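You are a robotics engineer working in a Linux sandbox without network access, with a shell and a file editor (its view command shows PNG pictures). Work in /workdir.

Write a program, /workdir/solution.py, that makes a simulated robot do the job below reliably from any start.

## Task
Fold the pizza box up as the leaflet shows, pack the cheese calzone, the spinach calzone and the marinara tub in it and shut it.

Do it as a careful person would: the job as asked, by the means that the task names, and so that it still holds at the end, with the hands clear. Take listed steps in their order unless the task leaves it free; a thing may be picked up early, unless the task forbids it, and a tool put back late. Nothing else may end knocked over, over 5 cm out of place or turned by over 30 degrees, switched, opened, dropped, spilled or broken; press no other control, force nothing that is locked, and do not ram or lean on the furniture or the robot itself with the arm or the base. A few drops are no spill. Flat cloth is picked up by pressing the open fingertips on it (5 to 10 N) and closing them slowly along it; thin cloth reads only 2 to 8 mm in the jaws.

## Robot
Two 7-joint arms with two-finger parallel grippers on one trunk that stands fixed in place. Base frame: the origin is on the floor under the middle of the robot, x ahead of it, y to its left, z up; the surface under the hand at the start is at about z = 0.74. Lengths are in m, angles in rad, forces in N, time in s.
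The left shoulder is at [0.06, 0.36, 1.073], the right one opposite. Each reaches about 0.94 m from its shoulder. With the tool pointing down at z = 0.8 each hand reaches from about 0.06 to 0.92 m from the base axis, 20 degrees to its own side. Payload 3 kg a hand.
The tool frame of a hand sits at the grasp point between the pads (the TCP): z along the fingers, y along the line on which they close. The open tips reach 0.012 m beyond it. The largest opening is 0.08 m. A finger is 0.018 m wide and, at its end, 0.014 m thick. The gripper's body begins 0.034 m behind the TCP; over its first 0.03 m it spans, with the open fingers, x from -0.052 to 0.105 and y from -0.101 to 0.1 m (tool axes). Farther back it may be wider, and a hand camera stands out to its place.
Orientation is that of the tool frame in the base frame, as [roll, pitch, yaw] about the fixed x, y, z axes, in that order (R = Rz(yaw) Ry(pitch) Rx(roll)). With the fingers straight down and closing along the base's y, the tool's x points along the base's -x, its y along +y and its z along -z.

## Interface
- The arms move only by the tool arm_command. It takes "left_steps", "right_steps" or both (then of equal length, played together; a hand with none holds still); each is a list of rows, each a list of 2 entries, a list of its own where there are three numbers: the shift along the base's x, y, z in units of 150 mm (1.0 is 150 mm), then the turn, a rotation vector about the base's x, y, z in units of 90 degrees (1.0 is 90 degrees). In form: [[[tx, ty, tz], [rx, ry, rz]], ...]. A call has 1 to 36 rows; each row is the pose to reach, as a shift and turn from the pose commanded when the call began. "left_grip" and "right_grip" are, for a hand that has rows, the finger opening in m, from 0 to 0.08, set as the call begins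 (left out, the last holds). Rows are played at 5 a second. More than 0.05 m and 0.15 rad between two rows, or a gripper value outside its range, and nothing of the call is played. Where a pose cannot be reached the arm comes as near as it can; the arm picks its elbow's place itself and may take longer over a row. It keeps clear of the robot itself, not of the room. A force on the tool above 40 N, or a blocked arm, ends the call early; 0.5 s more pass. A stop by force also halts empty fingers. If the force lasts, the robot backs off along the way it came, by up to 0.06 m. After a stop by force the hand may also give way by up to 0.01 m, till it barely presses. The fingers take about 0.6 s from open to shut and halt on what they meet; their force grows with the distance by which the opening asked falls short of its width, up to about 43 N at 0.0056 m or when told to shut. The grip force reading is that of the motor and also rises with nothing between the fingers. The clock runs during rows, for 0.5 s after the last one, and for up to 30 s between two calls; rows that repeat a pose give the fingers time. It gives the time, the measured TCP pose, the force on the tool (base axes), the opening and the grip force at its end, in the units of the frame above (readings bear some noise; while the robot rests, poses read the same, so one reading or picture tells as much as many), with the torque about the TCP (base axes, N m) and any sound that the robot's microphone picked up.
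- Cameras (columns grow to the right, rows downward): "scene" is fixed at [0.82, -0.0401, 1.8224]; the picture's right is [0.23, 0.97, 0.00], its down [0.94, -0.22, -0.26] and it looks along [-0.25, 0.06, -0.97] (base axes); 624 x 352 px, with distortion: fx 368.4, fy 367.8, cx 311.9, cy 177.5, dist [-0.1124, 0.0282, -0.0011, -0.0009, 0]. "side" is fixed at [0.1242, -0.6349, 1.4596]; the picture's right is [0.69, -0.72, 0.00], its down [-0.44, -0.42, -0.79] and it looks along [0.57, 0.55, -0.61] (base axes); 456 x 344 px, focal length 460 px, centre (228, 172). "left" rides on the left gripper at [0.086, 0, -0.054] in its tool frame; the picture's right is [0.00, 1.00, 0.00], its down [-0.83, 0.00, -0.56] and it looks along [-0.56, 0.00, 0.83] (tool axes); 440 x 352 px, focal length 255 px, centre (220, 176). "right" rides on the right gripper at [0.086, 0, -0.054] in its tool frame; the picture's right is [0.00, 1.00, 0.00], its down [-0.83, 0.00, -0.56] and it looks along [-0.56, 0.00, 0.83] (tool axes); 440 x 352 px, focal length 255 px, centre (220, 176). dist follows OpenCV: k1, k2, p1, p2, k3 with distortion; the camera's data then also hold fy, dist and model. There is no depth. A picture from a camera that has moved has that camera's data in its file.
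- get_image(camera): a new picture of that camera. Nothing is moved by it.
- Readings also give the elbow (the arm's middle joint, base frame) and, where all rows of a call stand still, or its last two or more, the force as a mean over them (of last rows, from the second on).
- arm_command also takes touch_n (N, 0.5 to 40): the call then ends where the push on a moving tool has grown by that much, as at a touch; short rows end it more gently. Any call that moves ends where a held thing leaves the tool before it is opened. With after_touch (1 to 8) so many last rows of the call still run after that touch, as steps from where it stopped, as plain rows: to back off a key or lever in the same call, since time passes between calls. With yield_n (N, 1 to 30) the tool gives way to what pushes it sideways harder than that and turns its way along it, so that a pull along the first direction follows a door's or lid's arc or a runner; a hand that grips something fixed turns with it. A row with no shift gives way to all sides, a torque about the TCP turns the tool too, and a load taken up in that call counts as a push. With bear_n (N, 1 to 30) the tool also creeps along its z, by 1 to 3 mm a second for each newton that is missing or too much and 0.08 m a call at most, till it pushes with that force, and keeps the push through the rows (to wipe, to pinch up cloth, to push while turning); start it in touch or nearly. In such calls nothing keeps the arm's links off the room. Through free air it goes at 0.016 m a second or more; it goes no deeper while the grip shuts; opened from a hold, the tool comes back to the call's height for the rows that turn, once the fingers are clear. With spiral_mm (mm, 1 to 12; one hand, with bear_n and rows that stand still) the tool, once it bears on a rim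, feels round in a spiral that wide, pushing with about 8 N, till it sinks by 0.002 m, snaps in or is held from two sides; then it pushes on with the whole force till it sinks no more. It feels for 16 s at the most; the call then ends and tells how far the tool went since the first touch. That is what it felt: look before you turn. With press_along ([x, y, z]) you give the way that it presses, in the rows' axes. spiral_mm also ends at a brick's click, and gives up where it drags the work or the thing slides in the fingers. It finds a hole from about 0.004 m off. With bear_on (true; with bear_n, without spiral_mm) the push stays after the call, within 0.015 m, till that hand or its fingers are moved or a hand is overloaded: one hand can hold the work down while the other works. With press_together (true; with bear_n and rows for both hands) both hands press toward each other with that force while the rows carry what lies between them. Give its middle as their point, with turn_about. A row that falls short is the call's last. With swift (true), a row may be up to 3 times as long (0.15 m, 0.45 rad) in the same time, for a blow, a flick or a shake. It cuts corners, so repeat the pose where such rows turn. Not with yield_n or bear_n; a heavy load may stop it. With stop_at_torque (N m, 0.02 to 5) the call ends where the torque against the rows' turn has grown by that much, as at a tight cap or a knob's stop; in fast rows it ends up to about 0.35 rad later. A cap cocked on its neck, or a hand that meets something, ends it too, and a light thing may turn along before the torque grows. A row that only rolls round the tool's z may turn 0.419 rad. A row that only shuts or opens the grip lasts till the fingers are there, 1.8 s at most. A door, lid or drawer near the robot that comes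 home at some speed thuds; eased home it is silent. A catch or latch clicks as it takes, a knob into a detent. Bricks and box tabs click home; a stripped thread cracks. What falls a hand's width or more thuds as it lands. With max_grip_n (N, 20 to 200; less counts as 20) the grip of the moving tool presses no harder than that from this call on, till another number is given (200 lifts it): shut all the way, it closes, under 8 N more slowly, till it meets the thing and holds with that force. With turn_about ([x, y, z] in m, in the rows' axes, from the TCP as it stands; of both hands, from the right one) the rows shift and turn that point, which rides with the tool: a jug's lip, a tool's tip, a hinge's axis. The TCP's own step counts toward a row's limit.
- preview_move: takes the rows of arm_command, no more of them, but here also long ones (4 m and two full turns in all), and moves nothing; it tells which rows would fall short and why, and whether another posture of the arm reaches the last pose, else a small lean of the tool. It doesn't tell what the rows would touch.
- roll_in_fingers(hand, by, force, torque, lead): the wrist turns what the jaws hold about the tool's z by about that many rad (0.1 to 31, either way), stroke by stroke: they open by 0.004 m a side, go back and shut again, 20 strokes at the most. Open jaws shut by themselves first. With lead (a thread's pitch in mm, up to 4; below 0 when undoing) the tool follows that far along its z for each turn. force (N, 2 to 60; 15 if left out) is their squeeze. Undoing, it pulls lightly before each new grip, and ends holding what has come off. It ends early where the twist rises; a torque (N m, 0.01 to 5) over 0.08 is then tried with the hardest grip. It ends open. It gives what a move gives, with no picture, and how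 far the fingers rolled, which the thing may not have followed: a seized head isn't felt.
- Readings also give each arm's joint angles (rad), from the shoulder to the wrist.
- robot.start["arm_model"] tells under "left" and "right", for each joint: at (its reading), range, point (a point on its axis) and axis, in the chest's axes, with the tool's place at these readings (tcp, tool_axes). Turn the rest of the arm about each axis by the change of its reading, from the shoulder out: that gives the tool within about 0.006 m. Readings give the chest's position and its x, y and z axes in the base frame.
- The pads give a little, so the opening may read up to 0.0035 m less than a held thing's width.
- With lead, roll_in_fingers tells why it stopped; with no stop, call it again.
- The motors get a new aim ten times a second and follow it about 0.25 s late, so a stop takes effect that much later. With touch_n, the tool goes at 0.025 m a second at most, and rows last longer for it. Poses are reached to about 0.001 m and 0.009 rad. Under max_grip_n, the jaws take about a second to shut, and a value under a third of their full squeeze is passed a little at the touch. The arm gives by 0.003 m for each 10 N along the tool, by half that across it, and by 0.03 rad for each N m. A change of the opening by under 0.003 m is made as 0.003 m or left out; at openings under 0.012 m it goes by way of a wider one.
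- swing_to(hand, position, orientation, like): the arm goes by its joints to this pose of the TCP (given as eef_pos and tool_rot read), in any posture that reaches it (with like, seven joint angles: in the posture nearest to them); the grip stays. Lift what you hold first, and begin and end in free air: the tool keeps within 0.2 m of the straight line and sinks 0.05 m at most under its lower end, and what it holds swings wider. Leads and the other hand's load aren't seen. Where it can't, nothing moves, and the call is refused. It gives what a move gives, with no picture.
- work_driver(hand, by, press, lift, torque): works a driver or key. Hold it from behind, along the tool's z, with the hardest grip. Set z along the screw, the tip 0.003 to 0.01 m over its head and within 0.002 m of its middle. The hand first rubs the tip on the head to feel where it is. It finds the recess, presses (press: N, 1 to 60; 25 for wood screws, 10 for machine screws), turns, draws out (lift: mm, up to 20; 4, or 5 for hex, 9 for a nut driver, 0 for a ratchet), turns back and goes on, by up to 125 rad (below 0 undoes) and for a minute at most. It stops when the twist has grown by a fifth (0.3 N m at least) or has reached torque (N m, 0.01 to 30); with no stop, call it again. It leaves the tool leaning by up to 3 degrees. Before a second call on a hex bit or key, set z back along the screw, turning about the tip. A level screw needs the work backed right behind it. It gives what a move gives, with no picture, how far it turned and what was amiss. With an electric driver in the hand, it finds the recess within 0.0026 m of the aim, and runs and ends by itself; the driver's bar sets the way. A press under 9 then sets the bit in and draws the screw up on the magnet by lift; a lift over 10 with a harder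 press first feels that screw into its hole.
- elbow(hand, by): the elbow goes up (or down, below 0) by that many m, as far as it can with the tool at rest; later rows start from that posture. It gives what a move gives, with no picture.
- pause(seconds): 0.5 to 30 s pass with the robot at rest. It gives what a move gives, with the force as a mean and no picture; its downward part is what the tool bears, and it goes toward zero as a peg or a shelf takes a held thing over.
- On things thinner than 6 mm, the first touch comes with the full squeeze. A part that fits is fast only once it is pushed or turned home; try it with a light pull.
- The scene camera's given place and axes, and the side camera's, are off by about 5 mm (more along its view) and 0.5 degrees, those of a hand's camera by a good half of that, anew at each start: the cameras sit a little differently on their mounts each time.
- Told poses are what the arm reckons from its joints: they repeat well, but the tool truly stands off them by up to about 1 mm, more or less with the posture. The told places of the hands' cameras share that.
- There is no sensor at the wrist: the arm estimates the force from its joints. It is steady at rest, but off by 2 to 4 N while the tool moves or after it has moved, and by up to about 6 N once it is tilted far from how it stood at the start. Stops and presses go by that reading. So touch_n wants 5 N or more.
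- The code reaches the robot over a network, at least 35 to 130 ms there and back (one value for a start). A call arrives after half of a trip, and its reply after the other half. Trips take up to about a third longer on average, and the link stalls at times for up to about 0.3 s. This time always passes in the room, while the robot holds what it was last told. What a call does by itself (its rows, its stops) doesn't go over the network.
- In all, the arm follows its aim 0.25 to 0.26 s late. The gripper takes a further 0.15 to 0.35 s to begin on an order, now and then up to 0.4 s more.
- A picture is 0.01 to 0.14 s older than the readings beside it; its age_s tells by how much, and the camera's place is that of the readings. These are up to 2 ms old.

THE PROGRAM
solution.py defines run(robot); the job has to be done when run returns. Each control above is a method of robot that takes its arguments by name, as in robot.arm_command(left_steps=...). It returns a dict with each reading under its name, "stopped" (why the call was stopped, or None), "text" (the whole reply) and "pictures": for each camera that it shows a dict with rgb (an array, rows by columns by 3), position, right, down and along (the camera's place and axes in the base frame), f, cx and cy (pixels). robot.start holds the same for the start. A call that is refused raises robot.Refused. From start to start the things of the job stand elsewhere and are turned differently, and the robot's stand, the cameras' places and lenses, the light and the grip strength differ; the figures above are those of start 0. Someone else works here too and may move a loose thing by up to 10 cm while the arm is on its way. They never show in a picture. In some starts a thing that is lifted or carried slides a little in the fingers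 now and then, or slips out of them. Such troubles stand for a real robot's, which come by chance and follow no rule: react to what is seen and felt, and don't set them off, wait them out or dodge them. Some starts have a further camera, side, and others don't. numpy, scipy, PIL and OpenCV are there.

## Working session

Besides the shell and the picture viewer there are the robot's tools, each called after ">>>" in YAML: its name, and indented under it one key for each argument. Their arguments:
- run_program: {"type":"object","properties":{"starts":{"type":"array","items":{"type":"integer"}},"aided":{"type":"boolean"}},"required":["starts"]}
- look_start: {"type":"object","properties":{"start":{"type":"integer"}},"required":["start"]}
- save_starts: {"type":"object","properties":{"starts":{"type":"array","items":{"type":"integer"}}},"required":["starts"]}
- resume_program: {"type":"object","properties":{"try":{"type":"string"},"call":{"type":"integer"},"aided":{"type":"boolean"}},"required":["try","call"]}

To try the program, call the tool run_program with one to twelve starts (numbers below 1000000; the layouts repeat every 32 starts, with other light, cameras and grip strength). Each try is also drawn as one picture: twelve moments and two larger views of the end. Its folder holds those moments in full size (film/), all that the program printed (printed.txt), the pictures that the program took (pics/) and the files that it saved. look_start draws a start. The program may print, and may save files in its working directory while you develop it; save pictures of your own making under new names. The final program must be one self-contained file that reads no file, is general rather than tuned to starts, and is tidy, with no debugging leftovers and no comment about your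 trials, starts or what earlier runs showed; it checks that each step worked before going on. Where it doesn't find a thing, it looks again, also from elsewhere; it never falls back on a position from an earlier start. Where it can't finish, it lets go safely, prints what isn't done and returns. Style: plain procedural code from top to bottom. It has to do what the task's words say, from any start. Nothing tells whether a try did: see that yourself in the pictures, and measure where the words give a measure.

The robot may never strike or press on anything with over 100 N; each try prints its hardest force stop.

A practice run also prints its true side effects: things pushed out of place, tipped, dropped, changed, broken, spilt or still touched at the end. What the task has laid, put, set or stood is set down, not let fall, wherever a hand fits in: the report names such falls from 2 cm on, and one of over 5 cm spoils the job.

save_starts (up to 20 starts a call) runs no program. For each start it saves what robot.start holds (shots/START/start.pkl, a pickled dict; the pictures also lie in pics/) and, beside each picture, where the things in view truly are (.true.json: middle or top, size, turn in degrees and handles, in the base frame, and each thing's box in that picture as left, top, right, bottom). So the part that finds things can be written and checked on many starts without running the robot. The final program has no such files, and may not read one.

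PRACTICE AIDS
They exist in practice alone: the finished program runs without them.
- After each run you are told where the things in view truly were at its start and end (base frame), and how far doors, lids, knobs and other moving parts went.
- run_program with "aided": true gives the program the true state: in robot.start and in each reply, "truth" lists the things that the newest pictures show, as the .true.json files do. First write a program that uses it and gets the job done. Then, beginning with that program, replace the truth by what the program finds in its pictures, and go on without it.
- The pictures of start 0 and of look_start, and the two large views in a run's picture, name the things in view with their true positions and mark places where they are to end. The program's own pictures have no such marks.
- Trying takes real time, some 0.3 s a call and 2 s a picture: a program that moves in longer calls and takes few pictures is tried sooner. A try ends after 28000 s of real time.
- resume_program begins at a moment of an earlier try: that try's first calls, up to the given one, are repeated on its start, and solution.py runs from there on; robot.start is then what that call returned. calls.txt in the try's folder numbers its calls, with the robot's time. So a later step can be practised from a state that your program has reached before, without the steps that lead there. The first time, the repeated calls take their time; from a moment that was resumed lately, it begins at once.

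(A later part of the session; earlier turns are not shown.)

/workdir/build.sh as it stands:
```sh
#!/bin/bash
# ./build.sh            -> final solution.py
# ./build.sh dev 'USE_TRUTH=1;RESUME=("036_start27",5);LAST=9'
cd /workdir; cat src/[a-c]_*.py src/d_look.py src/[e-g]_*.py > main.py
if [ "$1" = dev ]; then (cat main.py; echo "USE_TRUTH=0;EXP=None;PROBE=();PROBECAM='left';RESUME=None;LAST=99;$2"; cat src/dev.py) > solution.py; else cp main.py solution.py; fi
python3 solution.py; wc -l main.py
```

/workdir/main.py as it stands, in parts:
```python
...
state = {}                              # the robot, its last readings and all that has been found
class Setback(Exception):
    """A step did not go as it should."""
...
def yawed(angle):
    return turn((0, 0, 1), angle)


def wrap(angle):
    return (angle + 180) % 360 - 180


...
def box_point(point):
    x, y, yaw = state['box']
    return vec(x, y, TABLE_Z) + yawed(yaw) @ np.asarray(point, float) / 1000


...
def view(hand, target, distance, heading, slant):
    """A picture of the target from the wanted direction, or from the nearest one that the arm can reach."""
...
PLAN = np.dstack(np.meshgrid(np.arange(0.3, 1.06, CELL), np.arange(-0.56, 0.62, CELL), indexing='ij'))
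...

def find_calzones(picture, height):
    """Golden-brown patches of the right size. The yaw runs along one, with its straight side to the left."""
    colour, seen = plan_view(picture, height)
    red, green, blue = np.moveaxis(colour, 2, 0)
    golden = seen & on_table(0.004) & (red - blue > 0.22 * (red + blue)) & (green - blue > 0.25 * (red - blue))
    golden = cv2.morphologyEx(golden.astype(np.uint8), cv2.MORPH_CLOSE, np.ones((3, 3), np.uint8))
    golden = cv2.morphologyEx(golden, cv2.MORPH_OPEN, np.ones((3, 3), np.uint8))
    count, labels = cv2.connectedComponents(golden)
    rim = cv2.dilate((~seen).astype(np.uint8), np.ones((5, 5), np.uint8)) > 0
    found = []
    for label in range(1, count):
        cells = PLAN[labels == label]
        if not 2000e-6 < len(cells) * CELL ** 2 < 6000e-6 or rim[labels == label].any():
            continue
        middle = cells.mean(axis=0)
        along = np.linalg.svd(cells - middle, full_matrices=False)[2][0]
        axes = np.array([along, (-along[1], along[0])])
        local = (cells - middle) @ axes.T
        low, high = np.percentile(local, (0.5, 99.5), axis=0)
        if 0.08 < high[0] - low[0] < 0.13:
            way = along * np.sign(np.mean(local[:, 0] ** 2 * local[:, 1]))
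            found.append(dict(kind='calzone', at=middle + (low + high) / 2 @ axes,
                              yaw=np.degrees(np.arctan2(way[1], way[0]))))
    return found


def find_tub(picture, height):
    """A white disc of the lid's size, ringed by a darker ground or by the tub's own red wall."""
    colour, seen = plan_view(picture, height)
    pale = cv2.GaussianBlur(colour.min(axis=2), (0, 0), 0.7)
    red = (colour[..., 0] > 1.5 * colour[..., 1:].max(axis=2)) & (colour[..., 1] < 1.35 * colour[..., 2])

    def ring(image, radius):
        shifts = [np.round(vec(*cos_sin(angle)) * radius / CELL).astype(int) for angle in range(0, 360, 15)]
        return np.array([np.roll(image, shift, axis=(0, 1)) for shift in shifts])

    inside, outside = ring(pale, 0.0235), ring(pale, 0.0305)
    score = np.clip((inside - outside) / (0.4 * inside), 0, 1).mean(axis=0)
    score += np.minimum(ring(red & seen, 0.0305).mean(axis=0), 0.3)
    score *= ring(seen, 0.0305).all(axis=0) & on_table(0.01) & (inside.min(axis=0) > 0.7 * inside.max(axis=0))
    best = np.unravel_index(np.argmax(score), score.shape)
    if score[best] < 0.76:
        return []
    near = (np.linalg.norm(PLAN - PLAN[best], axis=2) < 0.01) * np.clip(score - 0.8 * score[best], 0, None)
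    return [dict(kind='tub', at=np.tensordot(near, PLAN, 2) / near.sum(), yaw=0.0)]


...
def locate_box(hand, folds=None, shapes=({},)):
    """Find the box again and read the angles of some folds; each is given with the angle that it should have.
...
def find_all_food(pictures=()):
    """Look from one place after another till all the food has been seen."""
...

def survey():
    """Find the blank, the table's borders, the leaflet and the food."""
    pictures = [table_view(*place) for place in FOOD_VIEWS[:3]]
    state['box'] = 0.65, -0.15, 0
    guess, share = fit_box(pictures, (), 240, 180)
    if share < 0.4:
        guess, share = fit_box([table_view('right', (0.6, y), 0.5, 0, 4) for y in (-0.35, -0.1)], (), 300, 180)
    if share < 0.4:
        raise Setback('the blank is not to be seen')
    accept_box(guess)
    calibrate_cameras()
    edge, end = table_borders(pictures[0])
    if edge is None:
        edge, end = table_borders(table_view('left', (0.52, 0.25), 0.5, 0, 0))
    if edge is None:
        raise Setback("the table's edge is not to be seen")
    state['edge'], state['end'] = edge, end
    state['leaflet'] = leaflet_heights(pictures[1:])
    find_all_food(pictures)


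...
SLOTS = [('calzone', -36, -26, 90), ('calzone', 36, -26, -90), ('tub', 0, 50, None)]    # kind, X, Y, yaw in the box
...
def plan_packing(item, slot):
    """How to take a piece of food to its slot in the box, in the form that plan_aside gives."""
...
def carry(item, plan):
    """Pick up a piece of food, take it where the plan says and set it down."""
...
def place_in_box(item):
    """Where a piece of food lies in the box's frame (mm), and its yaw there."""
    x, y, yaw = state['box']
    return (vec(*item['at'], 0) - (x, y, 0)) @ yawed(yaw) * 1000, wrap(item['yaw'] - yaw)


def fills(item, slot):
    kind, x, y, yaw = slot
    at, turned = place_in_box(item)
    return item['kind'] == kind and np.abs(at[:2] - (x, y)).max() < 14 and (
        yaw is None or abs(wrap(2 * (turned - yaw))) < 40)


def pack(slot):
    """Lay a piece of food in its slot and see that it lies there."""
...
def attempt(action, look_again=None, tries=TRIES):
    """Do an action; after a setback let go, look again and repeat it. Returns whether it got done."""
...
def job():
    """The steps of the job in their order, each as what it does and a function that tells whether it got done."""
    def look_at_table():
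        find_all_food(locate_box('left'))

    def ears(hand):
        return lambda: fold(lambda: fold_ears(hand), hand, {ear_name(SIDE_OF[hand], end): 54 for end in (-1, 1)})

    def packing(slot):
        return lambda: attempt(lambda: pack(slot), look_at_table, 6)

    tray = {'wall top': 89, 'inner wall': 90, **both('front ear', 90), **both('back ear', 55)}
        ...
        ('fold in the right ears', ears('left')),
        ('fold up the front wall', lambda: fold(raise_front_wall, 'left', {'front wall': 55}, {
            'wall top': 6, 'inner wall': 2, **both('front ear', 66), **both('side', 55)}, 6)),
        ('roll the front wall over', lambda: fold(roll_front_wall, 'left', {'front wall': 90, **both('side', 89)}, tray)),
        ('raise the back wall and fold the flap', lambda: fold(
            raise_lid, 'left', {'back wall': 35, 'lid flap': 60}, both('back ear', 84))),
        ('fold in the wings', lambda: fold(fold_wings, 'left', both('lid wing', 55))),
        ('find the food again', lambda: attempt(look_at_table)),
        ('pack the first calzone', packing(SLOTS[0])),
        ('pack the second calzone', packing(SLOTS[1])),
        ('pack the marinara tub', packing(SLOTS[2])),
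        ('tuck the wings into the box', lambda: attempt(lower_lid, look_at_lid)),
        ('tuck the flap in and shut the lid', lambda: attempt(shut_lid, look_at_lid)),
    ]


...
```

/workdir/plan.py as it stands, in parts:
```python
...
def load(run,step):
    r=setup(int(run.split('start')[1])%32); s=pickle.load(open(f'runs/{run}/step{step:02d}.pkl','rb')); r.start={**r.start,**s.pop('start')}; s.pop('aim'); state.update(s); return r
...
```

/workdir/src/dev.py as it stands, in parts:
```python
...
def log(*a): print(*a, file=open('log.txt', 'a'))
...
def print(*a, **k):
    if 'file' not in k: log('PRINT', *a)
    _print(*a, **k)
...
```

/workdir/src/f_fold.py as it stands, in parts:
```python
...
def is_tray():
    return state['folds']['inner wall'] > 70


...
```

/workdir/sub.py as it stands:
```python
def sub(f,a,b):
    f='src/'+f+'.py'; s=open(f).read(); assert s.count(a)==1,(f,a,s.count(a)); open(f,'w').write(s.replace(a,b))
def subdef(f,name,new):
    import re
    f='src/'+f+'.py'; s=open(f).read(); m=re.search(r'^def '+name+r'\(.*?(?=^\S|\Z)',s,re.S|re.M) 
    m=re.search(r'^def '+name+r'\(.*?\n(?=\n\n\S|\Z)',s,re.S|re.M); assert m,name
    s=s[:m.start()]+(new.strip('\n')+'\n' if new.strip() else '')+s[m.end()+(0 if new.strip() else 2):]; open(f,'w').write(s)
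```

```bash
cd /workdir && cat > p.py <<'E'
from sub import *
sub('c_table', '''def find_calzones(picture, height):''', '''def slit_shade(colour, at, yaw):
    """How much paler than its crust the slits in a calzone's top are: cheese is paler, spinach darker."""
    bright = np.float32(colour[..., 0] + colour[..., 1])
    top = (np.abs((PLAN - at) @ yawed(yaw)[:2, :2]) < (0.026, 0.009)).all(axis=2)
    return np.percentile(np.log(bright / cv2.medianBlur(bright, 5))[top], (5, 95)).sum()


def find_calzones(picture, height):''')
sub('c_table', """            found.append(dict(kind='calzone', at=middle + (low + high) / 2 @ axes,
                              yaw=np.degrees(np.arctan2(way[1], way[0]))))
""", """            at, yaw = middle + (low + high) / 2 @ axes, np.degrees(np.arctan2(way[1], way[0]))
            found.append(dict(kind='calzone', at=at, yaw=yaw, shade=slit_shade(colour, at, yaw)))
""")
sub('c_table', "/ near.sum(), yaw=0.0)]", "/ near.sum(), yaw=0.0, shade=0.0)]")
subdef('e_food', 'pack', '''def pack(slots):
    """Fill these slots of the box, and see that they are filled. Food that lies astray in it goes first, then cheese."""
    for _ in range(5):
        empty = [slot for slot in slots if not any(fills(item, slot) for item in state['food'])]
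        if not empty:
            return
        loose = [item for item in state['food']
                 if item['kind'] == empty[0][0] and not any(fills(item, slot) for slot in SLOTS)]
        item = max(loose, key=lambda item: (np.abs(place_in_box(item)[0]).max() < 100, item['shade']))
        if plan_packing(item, empty[0]) is None:
            carry(item, plan_aside)
        else:
            carry(item, lambda item: plan_packing(item, empty[0]))
        find_all_food(locate_box('left'))
    raise Setback('the food is not in its place in the box')
''')
sub('g_run', """    def packing(slot):
        return lambda: attempt(lambda: pack(slot), look_at_table, 6)
""", """    def packing(count):
        return lambda: attempt(lambda: pack(SLOTS[:count]), look_at_table, 6)
""")
sub('g_run', """        ('pack the first calzone', packing(SLOTS[0])),
        ('pack the second calzone', packing(SLOTS[1])),
        ('pack the marinara tub', packing(SLOTS[2])),
""", """        ('pack the cheese calzone', packing(1)),
        ('pack the spinach calzone', packing(2)),
        ('pack the marinara tub', packing(3)),
""")
E
PYTHONPATH=. python3 p.py; ./build.sh; tail -22 src/e_food.py
cat > t13.py <<'E'
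import glob,pickle,numpy as np
import main as M
for d in sorted(glob.glob('runs/06[078]*')+glob.glob('runs/070*')+glob.glob('runs/079*')+glob.glob('runs/080*')):
    try: s=pickle.load(open(d+'/step14.pkl','rb'))
    except Exception: continue
    M.state.update(s); out=[]
    for slot in M.SLOTS:
        it=min((i for i in s['food'] if i['kind']==slot[0]),key=lambda i:np.linalg.norm(M.place_in_box(i)[0][:2]-slot[1:3]))
        at,y=M.place_in_box(it); out.append('%3.0f %3.0f %3.0f'%(*(at[:2]-slot[1:3]),0 if slot[3] is None else M.wrap(2*(y-slot[3]))/2))
    print(d[5:].ljust(13),' | '.join(out))
E
python3 t13.py
```

```text
1654 main.py
def fills(item, slot):
    kind, x, y, yaw = slot
    at, turned = place_in_box(item)
    return item['kind'] == kind and np.abs(at[:2] - (x, y)).max() < 14 and (
        yaw is None or abs(wrap(2 * (turned - yaw))) < 40)


def pack(slots):
    """Fill these slots of the box, and see that they are filled. Food that lies astray in it goes first, then cheese."""
    for _ in range(5):
        empty = [slot for slot in slots if not any(fills(item, slot) for item in state['food'])]
        if not empty:
            return
        loose = [item for item in state['food']
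                 if item['kind'] == empty[0][0] and not any(fills(item, slot) for slot in SLOTS)]
        item = max(loose, key=lambda item: (np.abs(place_in_box(item)[0]).max() < 100, item['shade']))
        if plan_packing(item, empty[0]) is None:
            carry(item, plan_aside)
        else:
            carry(item, lambda item: plan_packing(item, empty[0]))
        find_all_food(locate_box('left'))
    raise Setback('the food is not in its place in the box')
060_start15    -1  -0  -2 |  -0  -1   2 |   0   1   0
060_start16    -2   0  -1 |   0   3   1 |  -0   5   0
060_start38    -0  -1  -0 |   2  -1   1 |   0   2   0
060_start44    -2   0  -1 |  -1   1   0 |  -1   2   0
060_start7     -1  -3  -2 |   0  -2   1 |  -0   3   0
067_start2     -0  -2  -1 |   2  -6   3 |   1  -0   0
067_start3     -1  -1  -3 |  -1  -2   1 |  -1   1   0
067_start5     -1  -1   0 |   1   2  -0 |   0   1   0
067_start56    -9  -9 -12 |  -0  -0   3 |  -1   3   0
067_start8     -1   1  -0 |  -0   0   0 |   0   1   0
067_start9     -1  -1  -1 |   3  -1   0 |   1   0   0
068_start11    -0  -5  -1 |   2  -1   2 |   2   0   0
068_start14   -10  -9 -12 |  -0  -2   1 |  -0   0   0
068_start17    -9 -12 -14 |   1  -9   3 |   0   0   0
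068_start18    -2  -5  -2 |  -1  -0   1 |  -1   2   0
068_start22    -5  -8  -5 |  -1  -2   2 |  -0   1   0
068_start23    -8  -9 -12 |   4  -8   9 |   1   2   0
068_start25    -1  -2  -1 |   1  -2   2 |   0  -0   0
068_start28   -12 -12 -13 |   1  -0   2 |   0   1   0
068_start29    -2  -9  -4 |   8  -9  10 |   1   2   0
070_start13    -1  -1  -2 |   0   1   1 |  -1   0   0
070_start20   -10  -8 -11 |   1  -8   5 |  -3   1   0
070_start26    -2   2  -0 |   0   1   2 |  -1   3   0
070_start27    -7 -11 -12 |   4   2   1 |   5  -0   0
070_start30   -11 -10 -11 |  -1   2   1 |  -2   4   0
079_start108   -2  -2  -0 |   1  -2   2 |   1   1   0
079_start112   -5  -8  -7 |  -1   1   1 |  -1   2   0
079_start113  -10 -13 -16 |   1  -7   3 |  -1   1   0
079_start114   -7  -8  -9 |  -1   1   3 |  -0   1   0
079_start115   -0  -1  -1 |   2  -3   1 |   1   1   0
079_start116   -6  -9  -8 |  -1   0   1 |  -1   0   0
080_start117   -2 -10  -4 |   1  -1   1 |  -1   1   0
080_start118   -1  -1  -3 |   1  -7   3 |  -0   1   0
080_start119   -2   1  -2 |  -0   3  -2 |  -1   1   0
080_start17    -8 -11 -14 |   2  -9   3 |   1   1   0
080_start25     0  -1  -0 |   0  -2   2 |  -1   0   0
080_start30   -10 -12 -11 |  -0   0   1 |  -2   2   0
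```

```bash
cd /workdir && cat > p.py <<'E'
from sub import *
sub('d_look', '''def survey():''', '''def look_at_table():
    """Find the box and the food again. The tray is looked into from straight above, where its walls hide nothing."""
    pictures = locate_box('left')
    if is_tray():
        pictures.append(view('left', box_point((0, 0, 0)), 0.36, 0, 0))
    find_all_food(pictures)


def survey():''')
sub('e_food', "        find_all_food(locate_box('left'))\n", "        look_at_table()\n")
sub('g_run', """    def look_at_table():
        find_all_food(locate_box('left'))

""", "")
E
PYTHONPATH=. python3 p.py; ./build.sh dev ''
```

```text
1659 main.py
```

>>> run_program:
  starts: [120,122,123,124]
  aided: true

```text
start 120: the program ran to its end; ended at 1656 s after 706 calls; force stops 1, the hardest at 40 N; side effects: none; picture: runs/081_start120/film.png
truly, at the start (base frame, m): pizza box middle [0.658, -0.294, 0.741], turned -172.0 degrees; cheese calzone middle [0.652, 0.1, 0.753], turned -6.0 degrees; pizza box inside top [0.658, -0.296, 0.743], turned -172.0 degrees; spinach calzone middle [0.74, 0.006, 0.753], turned -174.0 degrees; marinara tub middle [0.874, 0.048, 0.754], turned 100.0 degrees; pizza box right back ear middle [0.558, -0.432, 0.741], turned to 0.0 degrees (shut 90.0, open 0.0); pizza box right side middle [0.541, -0.311, 0.741], turned to 0.0 degrees (shut 90.0, open 0.0); pizza box back wall middle [0.675, -0.416, 0.741], turned to -0.0 degrees (shut 90.0, open 0.0); pizza box right lid wing middle [0.585, -0.552, 0.741], turned to 0.0 degrees (shut 90.0, open 0.0); pizza box lid middle [0.692, -0.533, 0.741], turned to 0.0 degrees (shut 90.0, open 0.0); pizza box right front ear middle [0.524, -0.189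, 0.741], turned to -0.0 degrees (shut 90.0, open 0.0); pizza box left back ear middle [0.792, -0.399, 0.741], turned to 0.0 degrees (shut 90.0, open 0.0); pizza box front wall middle [0.641, -0.172, 0.741], turned to -0.0 degrees (shut 90.0, open 0.0); pizza box left side middle [0.775, -0.278, 0.741], turned to 0.0 degrees (shut 90.0, open 0.0); pizza box wall top middle [0.637, -0.142, 0.741], turned to -0.0 degrees (shut 90.0, open 0.0); pizza box left lid wing middle [0.799, -0.521, 0.741], turned to 0.0 degrees (shut 90.0, open 0.0)
truly, at the end (base frame, m): pizza box middle [0.612, -0.006, 0.741], turned 90.0 degrees; cheese calzone middle [0.582, 0.026, 0.756], turned 180.0 degrees; pizza box inside top [0.61, -0.006, 0.743], turned 90.0 degrees; spinach calzone middle [0.583, -0.045, 0.756], turned 0.0 degrees; marinara tub middle [0.666, -0.009, 0.757], turned 100.0 degrees
truly, parts that move: pizza box right back ear turns from 90 (shut) to 0 (open) degrees: 0 at the start, -0.1 to 124.7 on the way, 89.6 at the end; pizza box right side turns from 90 (shut) to 0 (open) degrees: 0 at the start, 0 to 104.4 on the way, 89.5 at the end; pizza box back wall turns from 90 (shut) to 0 (open) degrees: -0 at the start, -1.1 to 90.5 on the way, 89.7 at the end; pizza box right lid wing turns from 90 (shut) to 0 (open) degrees: 0 at the start, 0 to 115 on the way, 88 at the end; pizza box lid turns from 90 (shut) to 0 (open) degrees: 0 at the start, -1.6 to 92.4 on the way, 92.4 at the end; pizza box right front ear turns from 90 (shut) to 0 (open) degrees: -0 at the start, -0 to 107.9 on the way, 89.6 at the end; pizza box left back ear turns from 90 (shut) to 0 (open) degrees: 0 at the start, 0 to 121.7 on the way, 89.6 at the end; pizza box front wall turns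 from 90 (shut) to 0 (open) degrees: -0 at the start, -0 to 97.1 on the way, 89.5 at the end
The box is folded, packed and shut.

start 122: the program ran to its end; ended at 1451 s after 636 calls; force stops 0; side effects: none; picture: runs/081_start122/film.png
truly, at the start (base frame, m): pizza box middle [0.67, -0.215, 0.741], turned 178.0 degrees; cheese calzone middle [0.799, 0.2, 0.753], turned 69.0 degrees; pizza box inside top [0.67, -0.217, 0.743], turned 178.0 degrees; spinach calzone middle [0.653, 0.162, 0.753], turned -31.0 degrees; marinara tub middle [0.818, 0.072, 0.754], turned 109.0 degrees; pizza box right side middle [0.552, -0.21, 0.741], turned to 0.0 degrees (shut 90.0, open 0.0); pizza box right back ear middle [0.547, -0.332, 0.741], turned to 0.0 degrees (shut 90.0, open 0.0); pizza box right front ear middle [0.558, -0.088, 0.741], turned to -0.0 degrees (shut 90.0, open 0.0); pizza box back wall middle [0.665, -0.338, 0.741], turned to -0.0 degrees (shut 90.0, open 0.0); pizza box front wall middle [0.676, -0.092, 0.741], turned to -0.0 degrees (shut 90.0, open 0.0); pizza box wall top middle [0.677, -0.062, 0.741], turned to -0.0 degrees (shut 90.0, open 0.0); pizza box inner wall middle [0.678, -0.033, 0.741], turned to -0.0 degrees (shut 90.0, open 0.0); pizza box right lid wing middle [0.552, -0.455, 0.741], turned to 0.0 degrees (shut 90.0, open 0.0); pizza box left side middle [0.789, -0.22, 0.741], turned to 0.0 degrees (shut 90.0, open 0.0); pizza box lid middle [0.66, -0.456, 0.741], turned to 0.0 degrees (shut 90.0, open 0.0); pizza box left back ear middle [0.783, -0.342, 0.741], turned to 0.0 degrees (shut 90.0, open 0.0)
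truly, at the end (base frame, m): pizza box middle [0.604, -0.002, 0.741], turned 90.0 degrees; cheese calzone middle [0.58, 0.034, 0.756], turned -180.0 degrees; pizza box inside top [0.602, -0.002, 0.743], turned 90.0 degrees; spinach calzone middle [0.71, 0.202, 0.753], turned -30.0 degrees; marinara tub middle [0.74, 0.299, 0.754], turned 109.0 degrees
truly, parts that move: pizza box right side turns from 90 (shut) to 0 (open) degrees: 0 at the start, 0 to 104.1 on the way, 89.2 at the end; pizza box right back ear turns from 90 (shut) to 0 (open) degrees: 0 at the start, 0 to 123.8 on the way, 83.6 at the end; pizza box right front ear turns from 90 (shut) to 0 (open) degrees: -0 at the start, -0.2 to 107.6 on the way, 89.6 at the end; pizza box back wall turns from 90 (shut) to 0 (open) degrees: -0 at the start, -0.6 to 37 on the way, 29.2 at the end; pizza box front wall turns from 90 (shut) to 0 (open) degrees: -0 at the start, -0 to 97.1 on the way, 89.5 at the end; pizza box wall top turns from 90 (shut) to 0 (open) degrees: -0 at the start, -0 to 98.2 on the way, 90.4 at the end; pizza box inner wall turns from 90 (shut) to 0 (open) degrees: -0 at the start, -0 to 110.4 on the way, 88.8 at the end; pizza box right lid wing turns from 90 (shut) to 0 (open) degrees: 0 at the start, 0 to 114.7 on the way, 55.4 at the end
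Setback: the calzone is no longer where it was
Setback: the calzone cannot be reached
Setback: the calzone cannot be reached
Setback: the calzone cannot be reached
Setback: the calzone cannot be reached
Setback: the calzone cannot be reached
Setback: the calzone cannot be reached
Not done: pack the spinach calzone

start 123: the program ran to its end; ended at 1605 s after 661 calls; force stops 0; side effects: none; picture: runs/081_start123/film.png
truly, at the start (base frame, m): pizza box middle [0.569, -0.17, 0.741], turned -179.0 degrees; cheese calzone middle [0.502, 0.194, 0.753], turned 73.0 degrees; pizza box inside top [0.569, -0.172, 0.743], turned -179.0 degrees; spinach calzone middle [0.688, 0.153, 0.753], turned 103.0 degrees; marinara tub middle [0.771, 0.032, 0.754], turned 139.0 degrees; pizza box back wall middle [0.57, -0.294, 0.741], turned to -0.0 degrees (shut 90.0, open 0.0); pizza box left back ear middle [0.688, -0.292, 0.741], turned to 0.0 degrees (shut 90.0, open 0.0); pizza box left side middle [0.687, -0.169, 0.741], turned to 0.0 degrees (shut 90.0, open 0.0); pizza box right back ear middle [0.452, -0.294, 0.741], turned to 0.0 degrees (shut 90.0, open 0.0); pizza box right side middle [0.451, -0.172, 0.741], turned to -0.0 degrees (shut 90.0, open 0.0); pizza box lid middle [0.572, -0.412, 0.741], turned to 0.0 degrees (shut 90.0, open 0.0); pizza box front wall middle [0.568, -0.047, 0.741], turned to -0.0 degrees (shut 90.0, open 0.0); pizza box left lid wing middle [0.68, -0.414, 0.741], turned to 0.0 degrees (shut 90.0, open 0.0); pizza box left front ear middle [0.686, -0.047, 0.741], turned to -0.0 degrees (shut 90.0, open 0.0); pizza box right lid wing middle [0.464, -0.416, 0.741], turned to 0.0 degrees (shut 90.0, open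 0.0); pizza box wall top middle [0.567, -0.017, 0.741], turned to -0.0 degrees (shut 90.0, open 0.0)
truly, at the end (base frame, m): pizza box middle [0.613, -0.004, 0.741], turned 90.0 degrees; cheese calzone middle [0.586, 0.031, 0.756], turned -179.0 degrees; pizza box inside top [0.611, -0.004, 0.743], turned 90.0 degrees; spinach calzone middle [0.585, -0.04, 0.756], turned 0.0 degrees; marinara tub middle [0.664, -0.005, 0.757], turned 139.0 degrees
truly, parts that move: pizza box back wall turns from 90 (shut) to 0 (open) degrees: -0 at the start, -1 to 90.5 on the way, 89.9 at the end; pizza box left back ear turns from 90 (shut) to 0 (open) degrees: 0 at the start, 0 to 125.8 on the way, 89.6 at the end; pizza box left side turns from 90 (shut) to 0 (open) degrees: 0 at the start, 0 to 102.9 on the way, 89.5 at the end; pizza box right back ear turns from 90 (shut) to 0 (open) degrees: 0 at the start, 0 to 122.6 on the way, 89.6 at the end; pizza box right side turns from 90 (shut) to 0 (open) degrees: -0 at the start, -0 to 104.8 on the way, 89.5 at the end; pizza box lid turns from 90 (shut) to 0 (open) degrees: 0 at the start, -1.6 to 92.2 on the way, 92.2 at the end; pizza box front wall turns from 90 (shut) to 0 (open) degrees: -0 at the start, -0 to 99.5 on the way, 89.5 at the end; pizza box left lid wing turns from 90 (shut) to 0 (open) degrees: 0 at the start, 0 to 110.8 on the way, 88 at the end
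The box is folded, packed and shut.

start 124: the program ran to its end; ended at 1517 s after 617 calls; force stops 0; side effects: none; picture: runs/081_start124/film.png
truly, at the start (base frame, m): pizza box middle [0.603, -0.197, 0.741], turned 164.0 degrees; cheese calzone middle [0.551, 0.198, 0.753], turned -69.0 degrees; pizza box inside top [0.603, -0.199, 0.743], turned 164.0 degrees; spinach calzone middle [0.669, 0.127, 0.753], turned 79.0 degrees; marinara tub middle [0.828, 0.122, 0.754], turned -124.0 degrees; pizza box back wall middle [0.57, -0.316, 0.741], turned to -0.0 degrees (shut 90.0, open 0.0); pizza box right back ear middle [0.456, -0.283, 0.741], turned to 0.0 degrees (shut 90.0, open 0.0); pizza box right side middle [0.489, -0.165, 0.741], turned to 0.0 degrees (shut 90.0, open 0.0); pizza box left back ear middle [0.684, -0.347, 0.741], turned to 0.0 degrees (shut 90.0, open 0.0); pizza box lid middle [0.538, -0.429, 0.741], turned to 0.0 degrees (shut 90.0, open 0.0); pizza box left side middle [0.717, -0.229, 0.741], turned to 0.0 degrees (shut 90.0, open 0.0); pizza box right lid wing middle [0.433, -0.404, 0.741], turned to 0.0 degrees (shut 90.0, open 0.0); pizza box front wall middle [0.636, -0.078, 0.741], turned to -0.0 degrees (shut 90.0, open 0.0); pizza box right front ear middle [0.522, -0.047, 0.741], turned to -0.0 degrees (shut 90.0, open 0.0); pizza box left lid wing middle [0.641, -0.462, 0.741], turned to 0.0 degrees (shut 90.0, open 0.0); pizza box wall top middle [0.644, -0.05, 0.741], turned to -0.0 degrees (shut 90.0, open 0.0)
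truly, at the end (base frame, m): pizza box middle [0.611, 0.001, 0.741], turned 90.0 degrees; cheese calzone middle [0.584, 0.036, 0.756], turned -180.0 degrees; pizza box inside top [0.609, 0.001, 0.743], turned 90.0 degrees; marinara tub middle [0.663, 0.001, 0.757], turned -124.0 degrees
truly, parts that move: pizza box back wall turns from 90 (shut) to 0 (open) degrees: -0 at the start, -0.6 to 90.4 on the way, 90.2 at the end; pizza box right back ear turns from 90 (shut) to 0 (open) degrees: 0 at the start, 0 to 124.9 on the way, 89.7 at the end; pizza box right side turns from 90 (shut) to 0 (open) degrees: 0 at the start, 0 to 104.1 on the way, 89.5 at the end; pizza box left back ear turns from 90 (shut) to 0 (open) degrees: 0 at the start, 0 to 130.8 on the way, 89.7 at the end; pizza box lid turns from 90 (shut) to 0 (open) degrees: 0 at the start, -1.5 to 91.9 on the way, 91.9 at the end; pizza box left side turns from 90 (shut) to 0 (open) degrees: 0 at the start, 0 to 103.8 on the way, 89.5 at the end; pizza box right lid wing turns from 90 (shut) to 0 (open) degrees: 0 at the start, 0 to 115.2 on the way, 88 at the end; pizza box front wall turns from 90 (shut) to 0 (open) degrees: -0 at the start, -0 to 98.2 on the way, 89.5 at the end
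The box is folded, packed and shut.
```

```bash
cd /workdir && ./build.sh && cat src/e_food.py
```

```text
1659 main.py

# ---------------------------------------------------------------- handling the food

SLOTS = [('calzone', -36, -26, 90), ('calzone', 36, -26, -90), ('tub', 0, 50, None)]    # kind, X, Y, yaw in the box


def middle_line(item):
    return item['at'] + np.outer((-1, 0, 1), cos_sin(item['yaw'])) * FOOD[item['kind']]['half_length']


def others(item):
    return [other for other in state['food'] if other is not item]


def gap_between(item, other):
    apart = np.linalg.norm(middle_line(item)[:, None] - middle_line(other), axis=2).min()
    return apart - FOOD[item['kind']]['radius'] - FOOD[other['kind']]['radius']


def heights_around(item):
    """A plan of how high everything but this piece of food stands."""
    heights = np.zeros(PLAN.shape[:2], np.float32)
    for other in others(item):
        ends = cells_of(middle_line(other)).tolist()
        cv2.line(heights, ends[0], ends[2], 0.032, round(2 * FOOD[other['kind']]['radius'] / CELL))
    return np.maximum.reduce([heights, box_heights(state['box']), state['leaflet']])


def hand_points(width):
    """Points (m, tool frame) on the parts of the open hand that could touch something."""
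    fingers = [(x, side * (width / 2 + y), z) for side in (-1, 1) for x in (-9, 9)
               for y, z in ((0, 12), (14, 12), (18, -10), (26, -34))]
    body = [(x, y, z) for x in (-30, 0, 30) for y in range(-100, 101, 10) for z in (-34, -90)]
    fittings = [(x, y, -38) for x in (-52, 55, 80, 105) for y in (-20, 0, 20)]
    return np.array(fingers + body + fittings) / 1000


def within_reach(hand, pose):
    return np.linalg.norm(backed(pose, 207)[0] - shoulder(hand)) < 0.795


def grasps_of(item, upright):
    """The clear ways to take a piece of food, as (hand, pose, opening), the plainest first."""
    kind, heights = FOOD[item['kind']], heights_around(item)
    tight, roomy = grown(heights, 0.004), grown(heights, 0.014)
    ground = vec(*item['at'], TABLE_Z + 0.0055 * (value_at(box_heights(state['box']), item['at']) > 0))
    twists = range(-90, 90, 15) if item['kind'] == 'tub' else [0] if upright else (0, -15, 15, -30, 30)
    tilts = [(0, 0)] if upright else itertools.product((0, 10, -10, 20, 30, 38), (0, -6, 6))
    found = []
    for (pitch, roll), twist, flip, width in itertools.product(tilts, twists, (0, 180), (78, kind['radius'] * 2000 + 12)):
        axes = yawed(item['yaw'] + twist + flip) @ DOWN @ turn((0, 1, 0), pitch) @ turn((1, 0, 0), roll)
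        points = hand_points(width) @ axes.T
        place = ground + (0, 0, max(kind['grasp_z'], 0.003 - points[:, 2].min()))
        points += place
        if (points[:, 2] - TABLE_Z - value_at(tight, points)).min() < 0.002 or (twist and item['kind'] != 'tub' and width < 78):
            continue
        cramped = (points[:, 2] - TABLE_Z - value_at(roomy, points)).min() < 0.002
        cost = abs(pitch) / 15 + abs(roll) / 3 + 2 * cramped + (width < 78) + 0.1 * axes[0, 0]
        cost += abs(twist) / (8 if item['kind'] == 'calzone' else 900)
        found += [(cost + 3 * (hand == 'right'), hand, (place, axes), width) for hand in HANDS
                  if within_reach(hand, (place, axes))]
    return [each[1:] for each in sorted(found, key=lambda each: each[0])]


def carry_path(grasp, goal, spin, height):
    """From a grasp up by height (mm), over to the goal while turning by spin, and down to it."""
    across = [(grasp[0] + part * (goal - grasp[0]), yawed(part * spin) @ grasp[1])
              for part in sweep(0, 1, min(0.34, 45 / (abs(spin) + 1)))]
    return [grasp] + [raised(pose, height) for pose in [grasp] + across] + [across[-1]]


def spare_room():
    """A plan of how far each cell is from the table's borders and from where the box and the hands will work."""
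    x, y = PLAN[..., 0], PLAN[..., 1]
    taken = sum(box_heights(box) for box in box_path(state['box'] if is_tray() else edge_place()))
    free = on_table(0.012) & (y > 0.13) & ((y > 0.18) | (x > state['edge'] + 0.09)) & (grown(taken, 0.014) == 0)
    inside, outside = (cv2.distanceTransform(mask.astype(np.uint8), cv2.DIST_L2, 5) for mask in (free, ~free))
    return (inside - outside) * CELL


def astray(item, room):
    """By how much (m) a piece of food lies in the way, or too far off for the upright left hand."""
    in_the_way = FOOD[item['kind']]['radius'] - value_at(room, middle_line(item)).min()
    return max(in_the_way, np.linalg.norm(item['at'] - shoulder('left')[:2]) - 0.77)


def plan_aside(item):
    """How to take a piece of food to a free spot near the left hand: (hand, opening, path, its new place), or None."""
    room, spots = spare_room(), []
    for x, y, spin in itertools.product(np.arange(0.5, 0.83, 0.015), np.arange(0.0, 0.4, 0.015), range(-90, 91, 30)):
        goal = dict(item, at=vec(x, y), yaw=item['yaw'] + spin)
        gap, off = min(gap_between(goal, other) for other in others(item)), astray(goal, room)
        way = np.linalg.norm(goal['at'] - item['at'])
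        palm = y - 0.105 * abs(cos_sin(goal['yaw'])[0]) * (item['kind'] == 'calzone')     # it has to clear the tray
        if gap > 0.025 and off < max(0, astray(item, room) - 0.03) and (spin or way > 0.02):
            cost = 400 * max(off + 0.008, 0) + 100 * max(0.045 - gap, 0) + 60 * max(0.125 - palm, 0)
            spots.append((cost + way + abs(spin) / 200 - 4 * min(y, 0.28), spin, goal))
    spots.sort(key=lambda spot: spot[0])
    for hand, grasp, width in grasps_of(item, upright=False)[:60]:
        if not can_follow(hand, [raised(grasp, 75), grasp]):
            continue
        paths = ((carry_path(grasp, vec(*goal['at'], grasp[0][2]), spin, 66 if is_tray() else 38), goal)
                 for _, spin, goal in spots)
        for path, goal in itertools.islice((each for each in paths if within_reach(hand, each[0][-1])), 15):
            if can_follow(hand, path):
                return hand, width, path, goal
    return None


def plan_packing(item, slot):
    """How to take a piece of food to its slot in the box, in the form that plan_aside gives."""
    kind, x, y, yaw = slot
    place = box_point((x, y, max(FOOD[kind]['grasp_z'] * 1000 + 3.5, 22)))
    for hand, grasp, width in grasps_of(item, upright=True):
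        if yaw is None:
            spin = wrap(2 * (state['box'][2] - np.degrees(np.arctan2(grasp[1][1, 1], grasp[1][0, 1])))) / 2
            spins = spin, spin - np.copysign(180, spin)
        else:
            spin = wrap(state['box'][2] + yaw - item['yaw'])
            spins = spin, spin - np.copysign(360, spin)
        for spin in spins:
            path = carry_path(grasp, place, spin, 66)
            if abs(spin) < 200 and can_follow(hand, path):
                return hand, width, path, dict(item, at=place[:2], yaw=item['yaw'] + spin)
    return None


def holds_food(hand):
    return state['reply'][hand + '_finger_force'] > 0.7 and opening(hand) > 30


def squeeze(hand, kind):
    """Close on food a little tighter each time, till it is held just hard enough to be lifted.

    The opening asked is kept within a millimetre of its width; beyond that the jaws press hard enough to dent it."""
    width = FOOD[kind]['first_grip']
    for _ in range(16):
        grip(hand, width + 8.6, rows=2, max_grip_n=20)
        grip(hand, width + 3.2, rows=2)
        grip(hand, width, rows=6)
        force, felt_at = state['reply'][hand + '_finger_force'], opening(hand)
        wait(0.5)
        if min(force, state['reply'][hand + '_finger_force']) >= 1.8:
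            return
        width = np.clip(felt_at + force / 4.2 - 0.7, width - 0.7, width - 0.1)
    raise Setback(f'the {kind} is not in the fingers')


def hover_over(item, plan):
    """Go above a piece of food and look, till it is seen to lie where the plan takes it. Returns that plan."""
    for looks in range(5):
        planned = plan(item)
        if planned is None:
            raise Setback(f"the {item['kind']} cannot be reached")
        hand, width, path, _ = planned
        hover = raised(path[0], 75)
        if looks and np.linalg.norm(hover[0] - aim(hand)[0]) < 0.015 and np.linalg.norm(
                rotation_between(hover[1], aim(hand)[1])) < 0.3:
            return planned
        park(OTHER[hand])
        travel(hand, (vec(min(hover[0][0], 0.72), hover[0][1], TABLE_Z + 0.22), hover[1]), then=path[0])
        move(hand, raised(hover, 50), hover, width=78)
        seen = [each for each in find_food(snap(hand)) if each['kind'] == item['kind']
                and np.linalg.norm(each['at'] - item['at']) < 0.04]
        if not seen:
            raise Setback(f"the {item['kind']} is no longer where it was")
        if looks and np.linalg.norm(seen[0]['at'] - item['at']) < 0.005:
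            return planned
        item.update(seen[0])
    raise Setback(f"the {item['kind']} does not stay in its place")


def bring(hand, kind, pose, **options):
    """Take held food to a pose, going on if it has only shifted in the fingers. Returns whether it touched something."""
    for _ in range(4):
        stopped = move(hand, pose, may_stop=True, **options)
        if not holds_food(hand):
            raise Setback(f'the {kind} has slipped out')
        if not stopped or 'left the tool' not in state['reply']['stopped']:
            return stopped
    raise Setback(f'the {kind} keeps shifting in the fingers')


def carry(item, plan):
    """Pick up a piece of food, take it where the plan says and set it down."""
    kind = item['kind']
    hand, width, path, goal = hover_over(item, plan)
    move(hand, raised(path[0], 75), raised(path[0], 30), width=width)
    if move(hand, path[0], touch_n=7) and aim(hand)[0][2] > path[0][0][2] + 0.003:
        raise Setback(f'the fingers met something at the {kind}')
    move(hand, path[0])
    squeeze(hand, kind)
    state['load'] = hand
    for pose in [raised(path[0], 8)] + path[1:-1]:
        if bring(hand, kind, pose, step=0.03) or np.linalg.norm(aim(hand)[0] - pose[0]) > 0.004:
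            raise Setback(f'the {kind} was held up on its way')
    if bring(hand, kind, path[-1], touch_n=7) and aim(hand)[0][2] > path[-1][0][2] + 0.012:
        for pose in path[-2:0:-1]:
            bring(hand, kind, pose, step=0.03)
        raise Setback(f'the {kind} met something on its way down')
    grip(hand, opening(hand) + 6, max_grip_n=200)
    state['load'] = None
    item.update(goal)
    move(hand, raised(path[-1], 90))


def clear_work_place():
    """Move aside all food that lies in the way or too far off, and see that it has got there."""
    for _ in range(8):
        room = spare_room()
        waiting = [item for item in state['food'] if astray(item, room) > 0.004]
        if not waiting:
            return
        waiting.sort(key=lambda item: -item['at'][1])
        carry(next((item for item in waiting if plan_aside(item)), waiting[0]), plan_aside)
        if len(waiting) == 1:
            find_all_food()
    raise Setback('food still lies in the way')


def place_in_box(item):
    """Where a piece of food lies in the box's frame (mm), and its yaw there."""
    x, y, yaw = state['box']
    return (vec(*item['at'], 0) - (x, y, 0)) @ yawed(yaw) * 1000, wrap(item['yaw'] - yaw)


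def fills(item, slot):
    kind, x, y, yaw = slot
    at, turned = place_in_box(item)
    return item['kind'] == kind and np.abs(at[:2] - (x, y)).max() < 14 and (
        yaw is None or abs(wrap(2 * (turned - yaw))) < 40)


def pack(slots):
    """Fill these slots of the box, and see that they are filled. Food that lies astray in it goes first, then cheese."""
    for _ in range(5):
        empty = [slot for slot in slots if not any(fills(item, slot) for item in state['food'])]
        if not empty:
            return
        loose = [item for item in state['food']
                 if item['kind'] == empty[0][0] and not any(fills(item, slot) for slot in SLOTS)]
        item = max(loose, key=lambda item: (np.abs(place_in_box(item)[0]).max() < 100, item['shade']))
        if plan_packing(item, empty[0]) is None:
            carry(item, plan_aside)
        else:
            carry(item, lambda item: plan_packing(item, empty[0]))
        look_at_table()
    raise Setback('the food is not in its place in the box')
```

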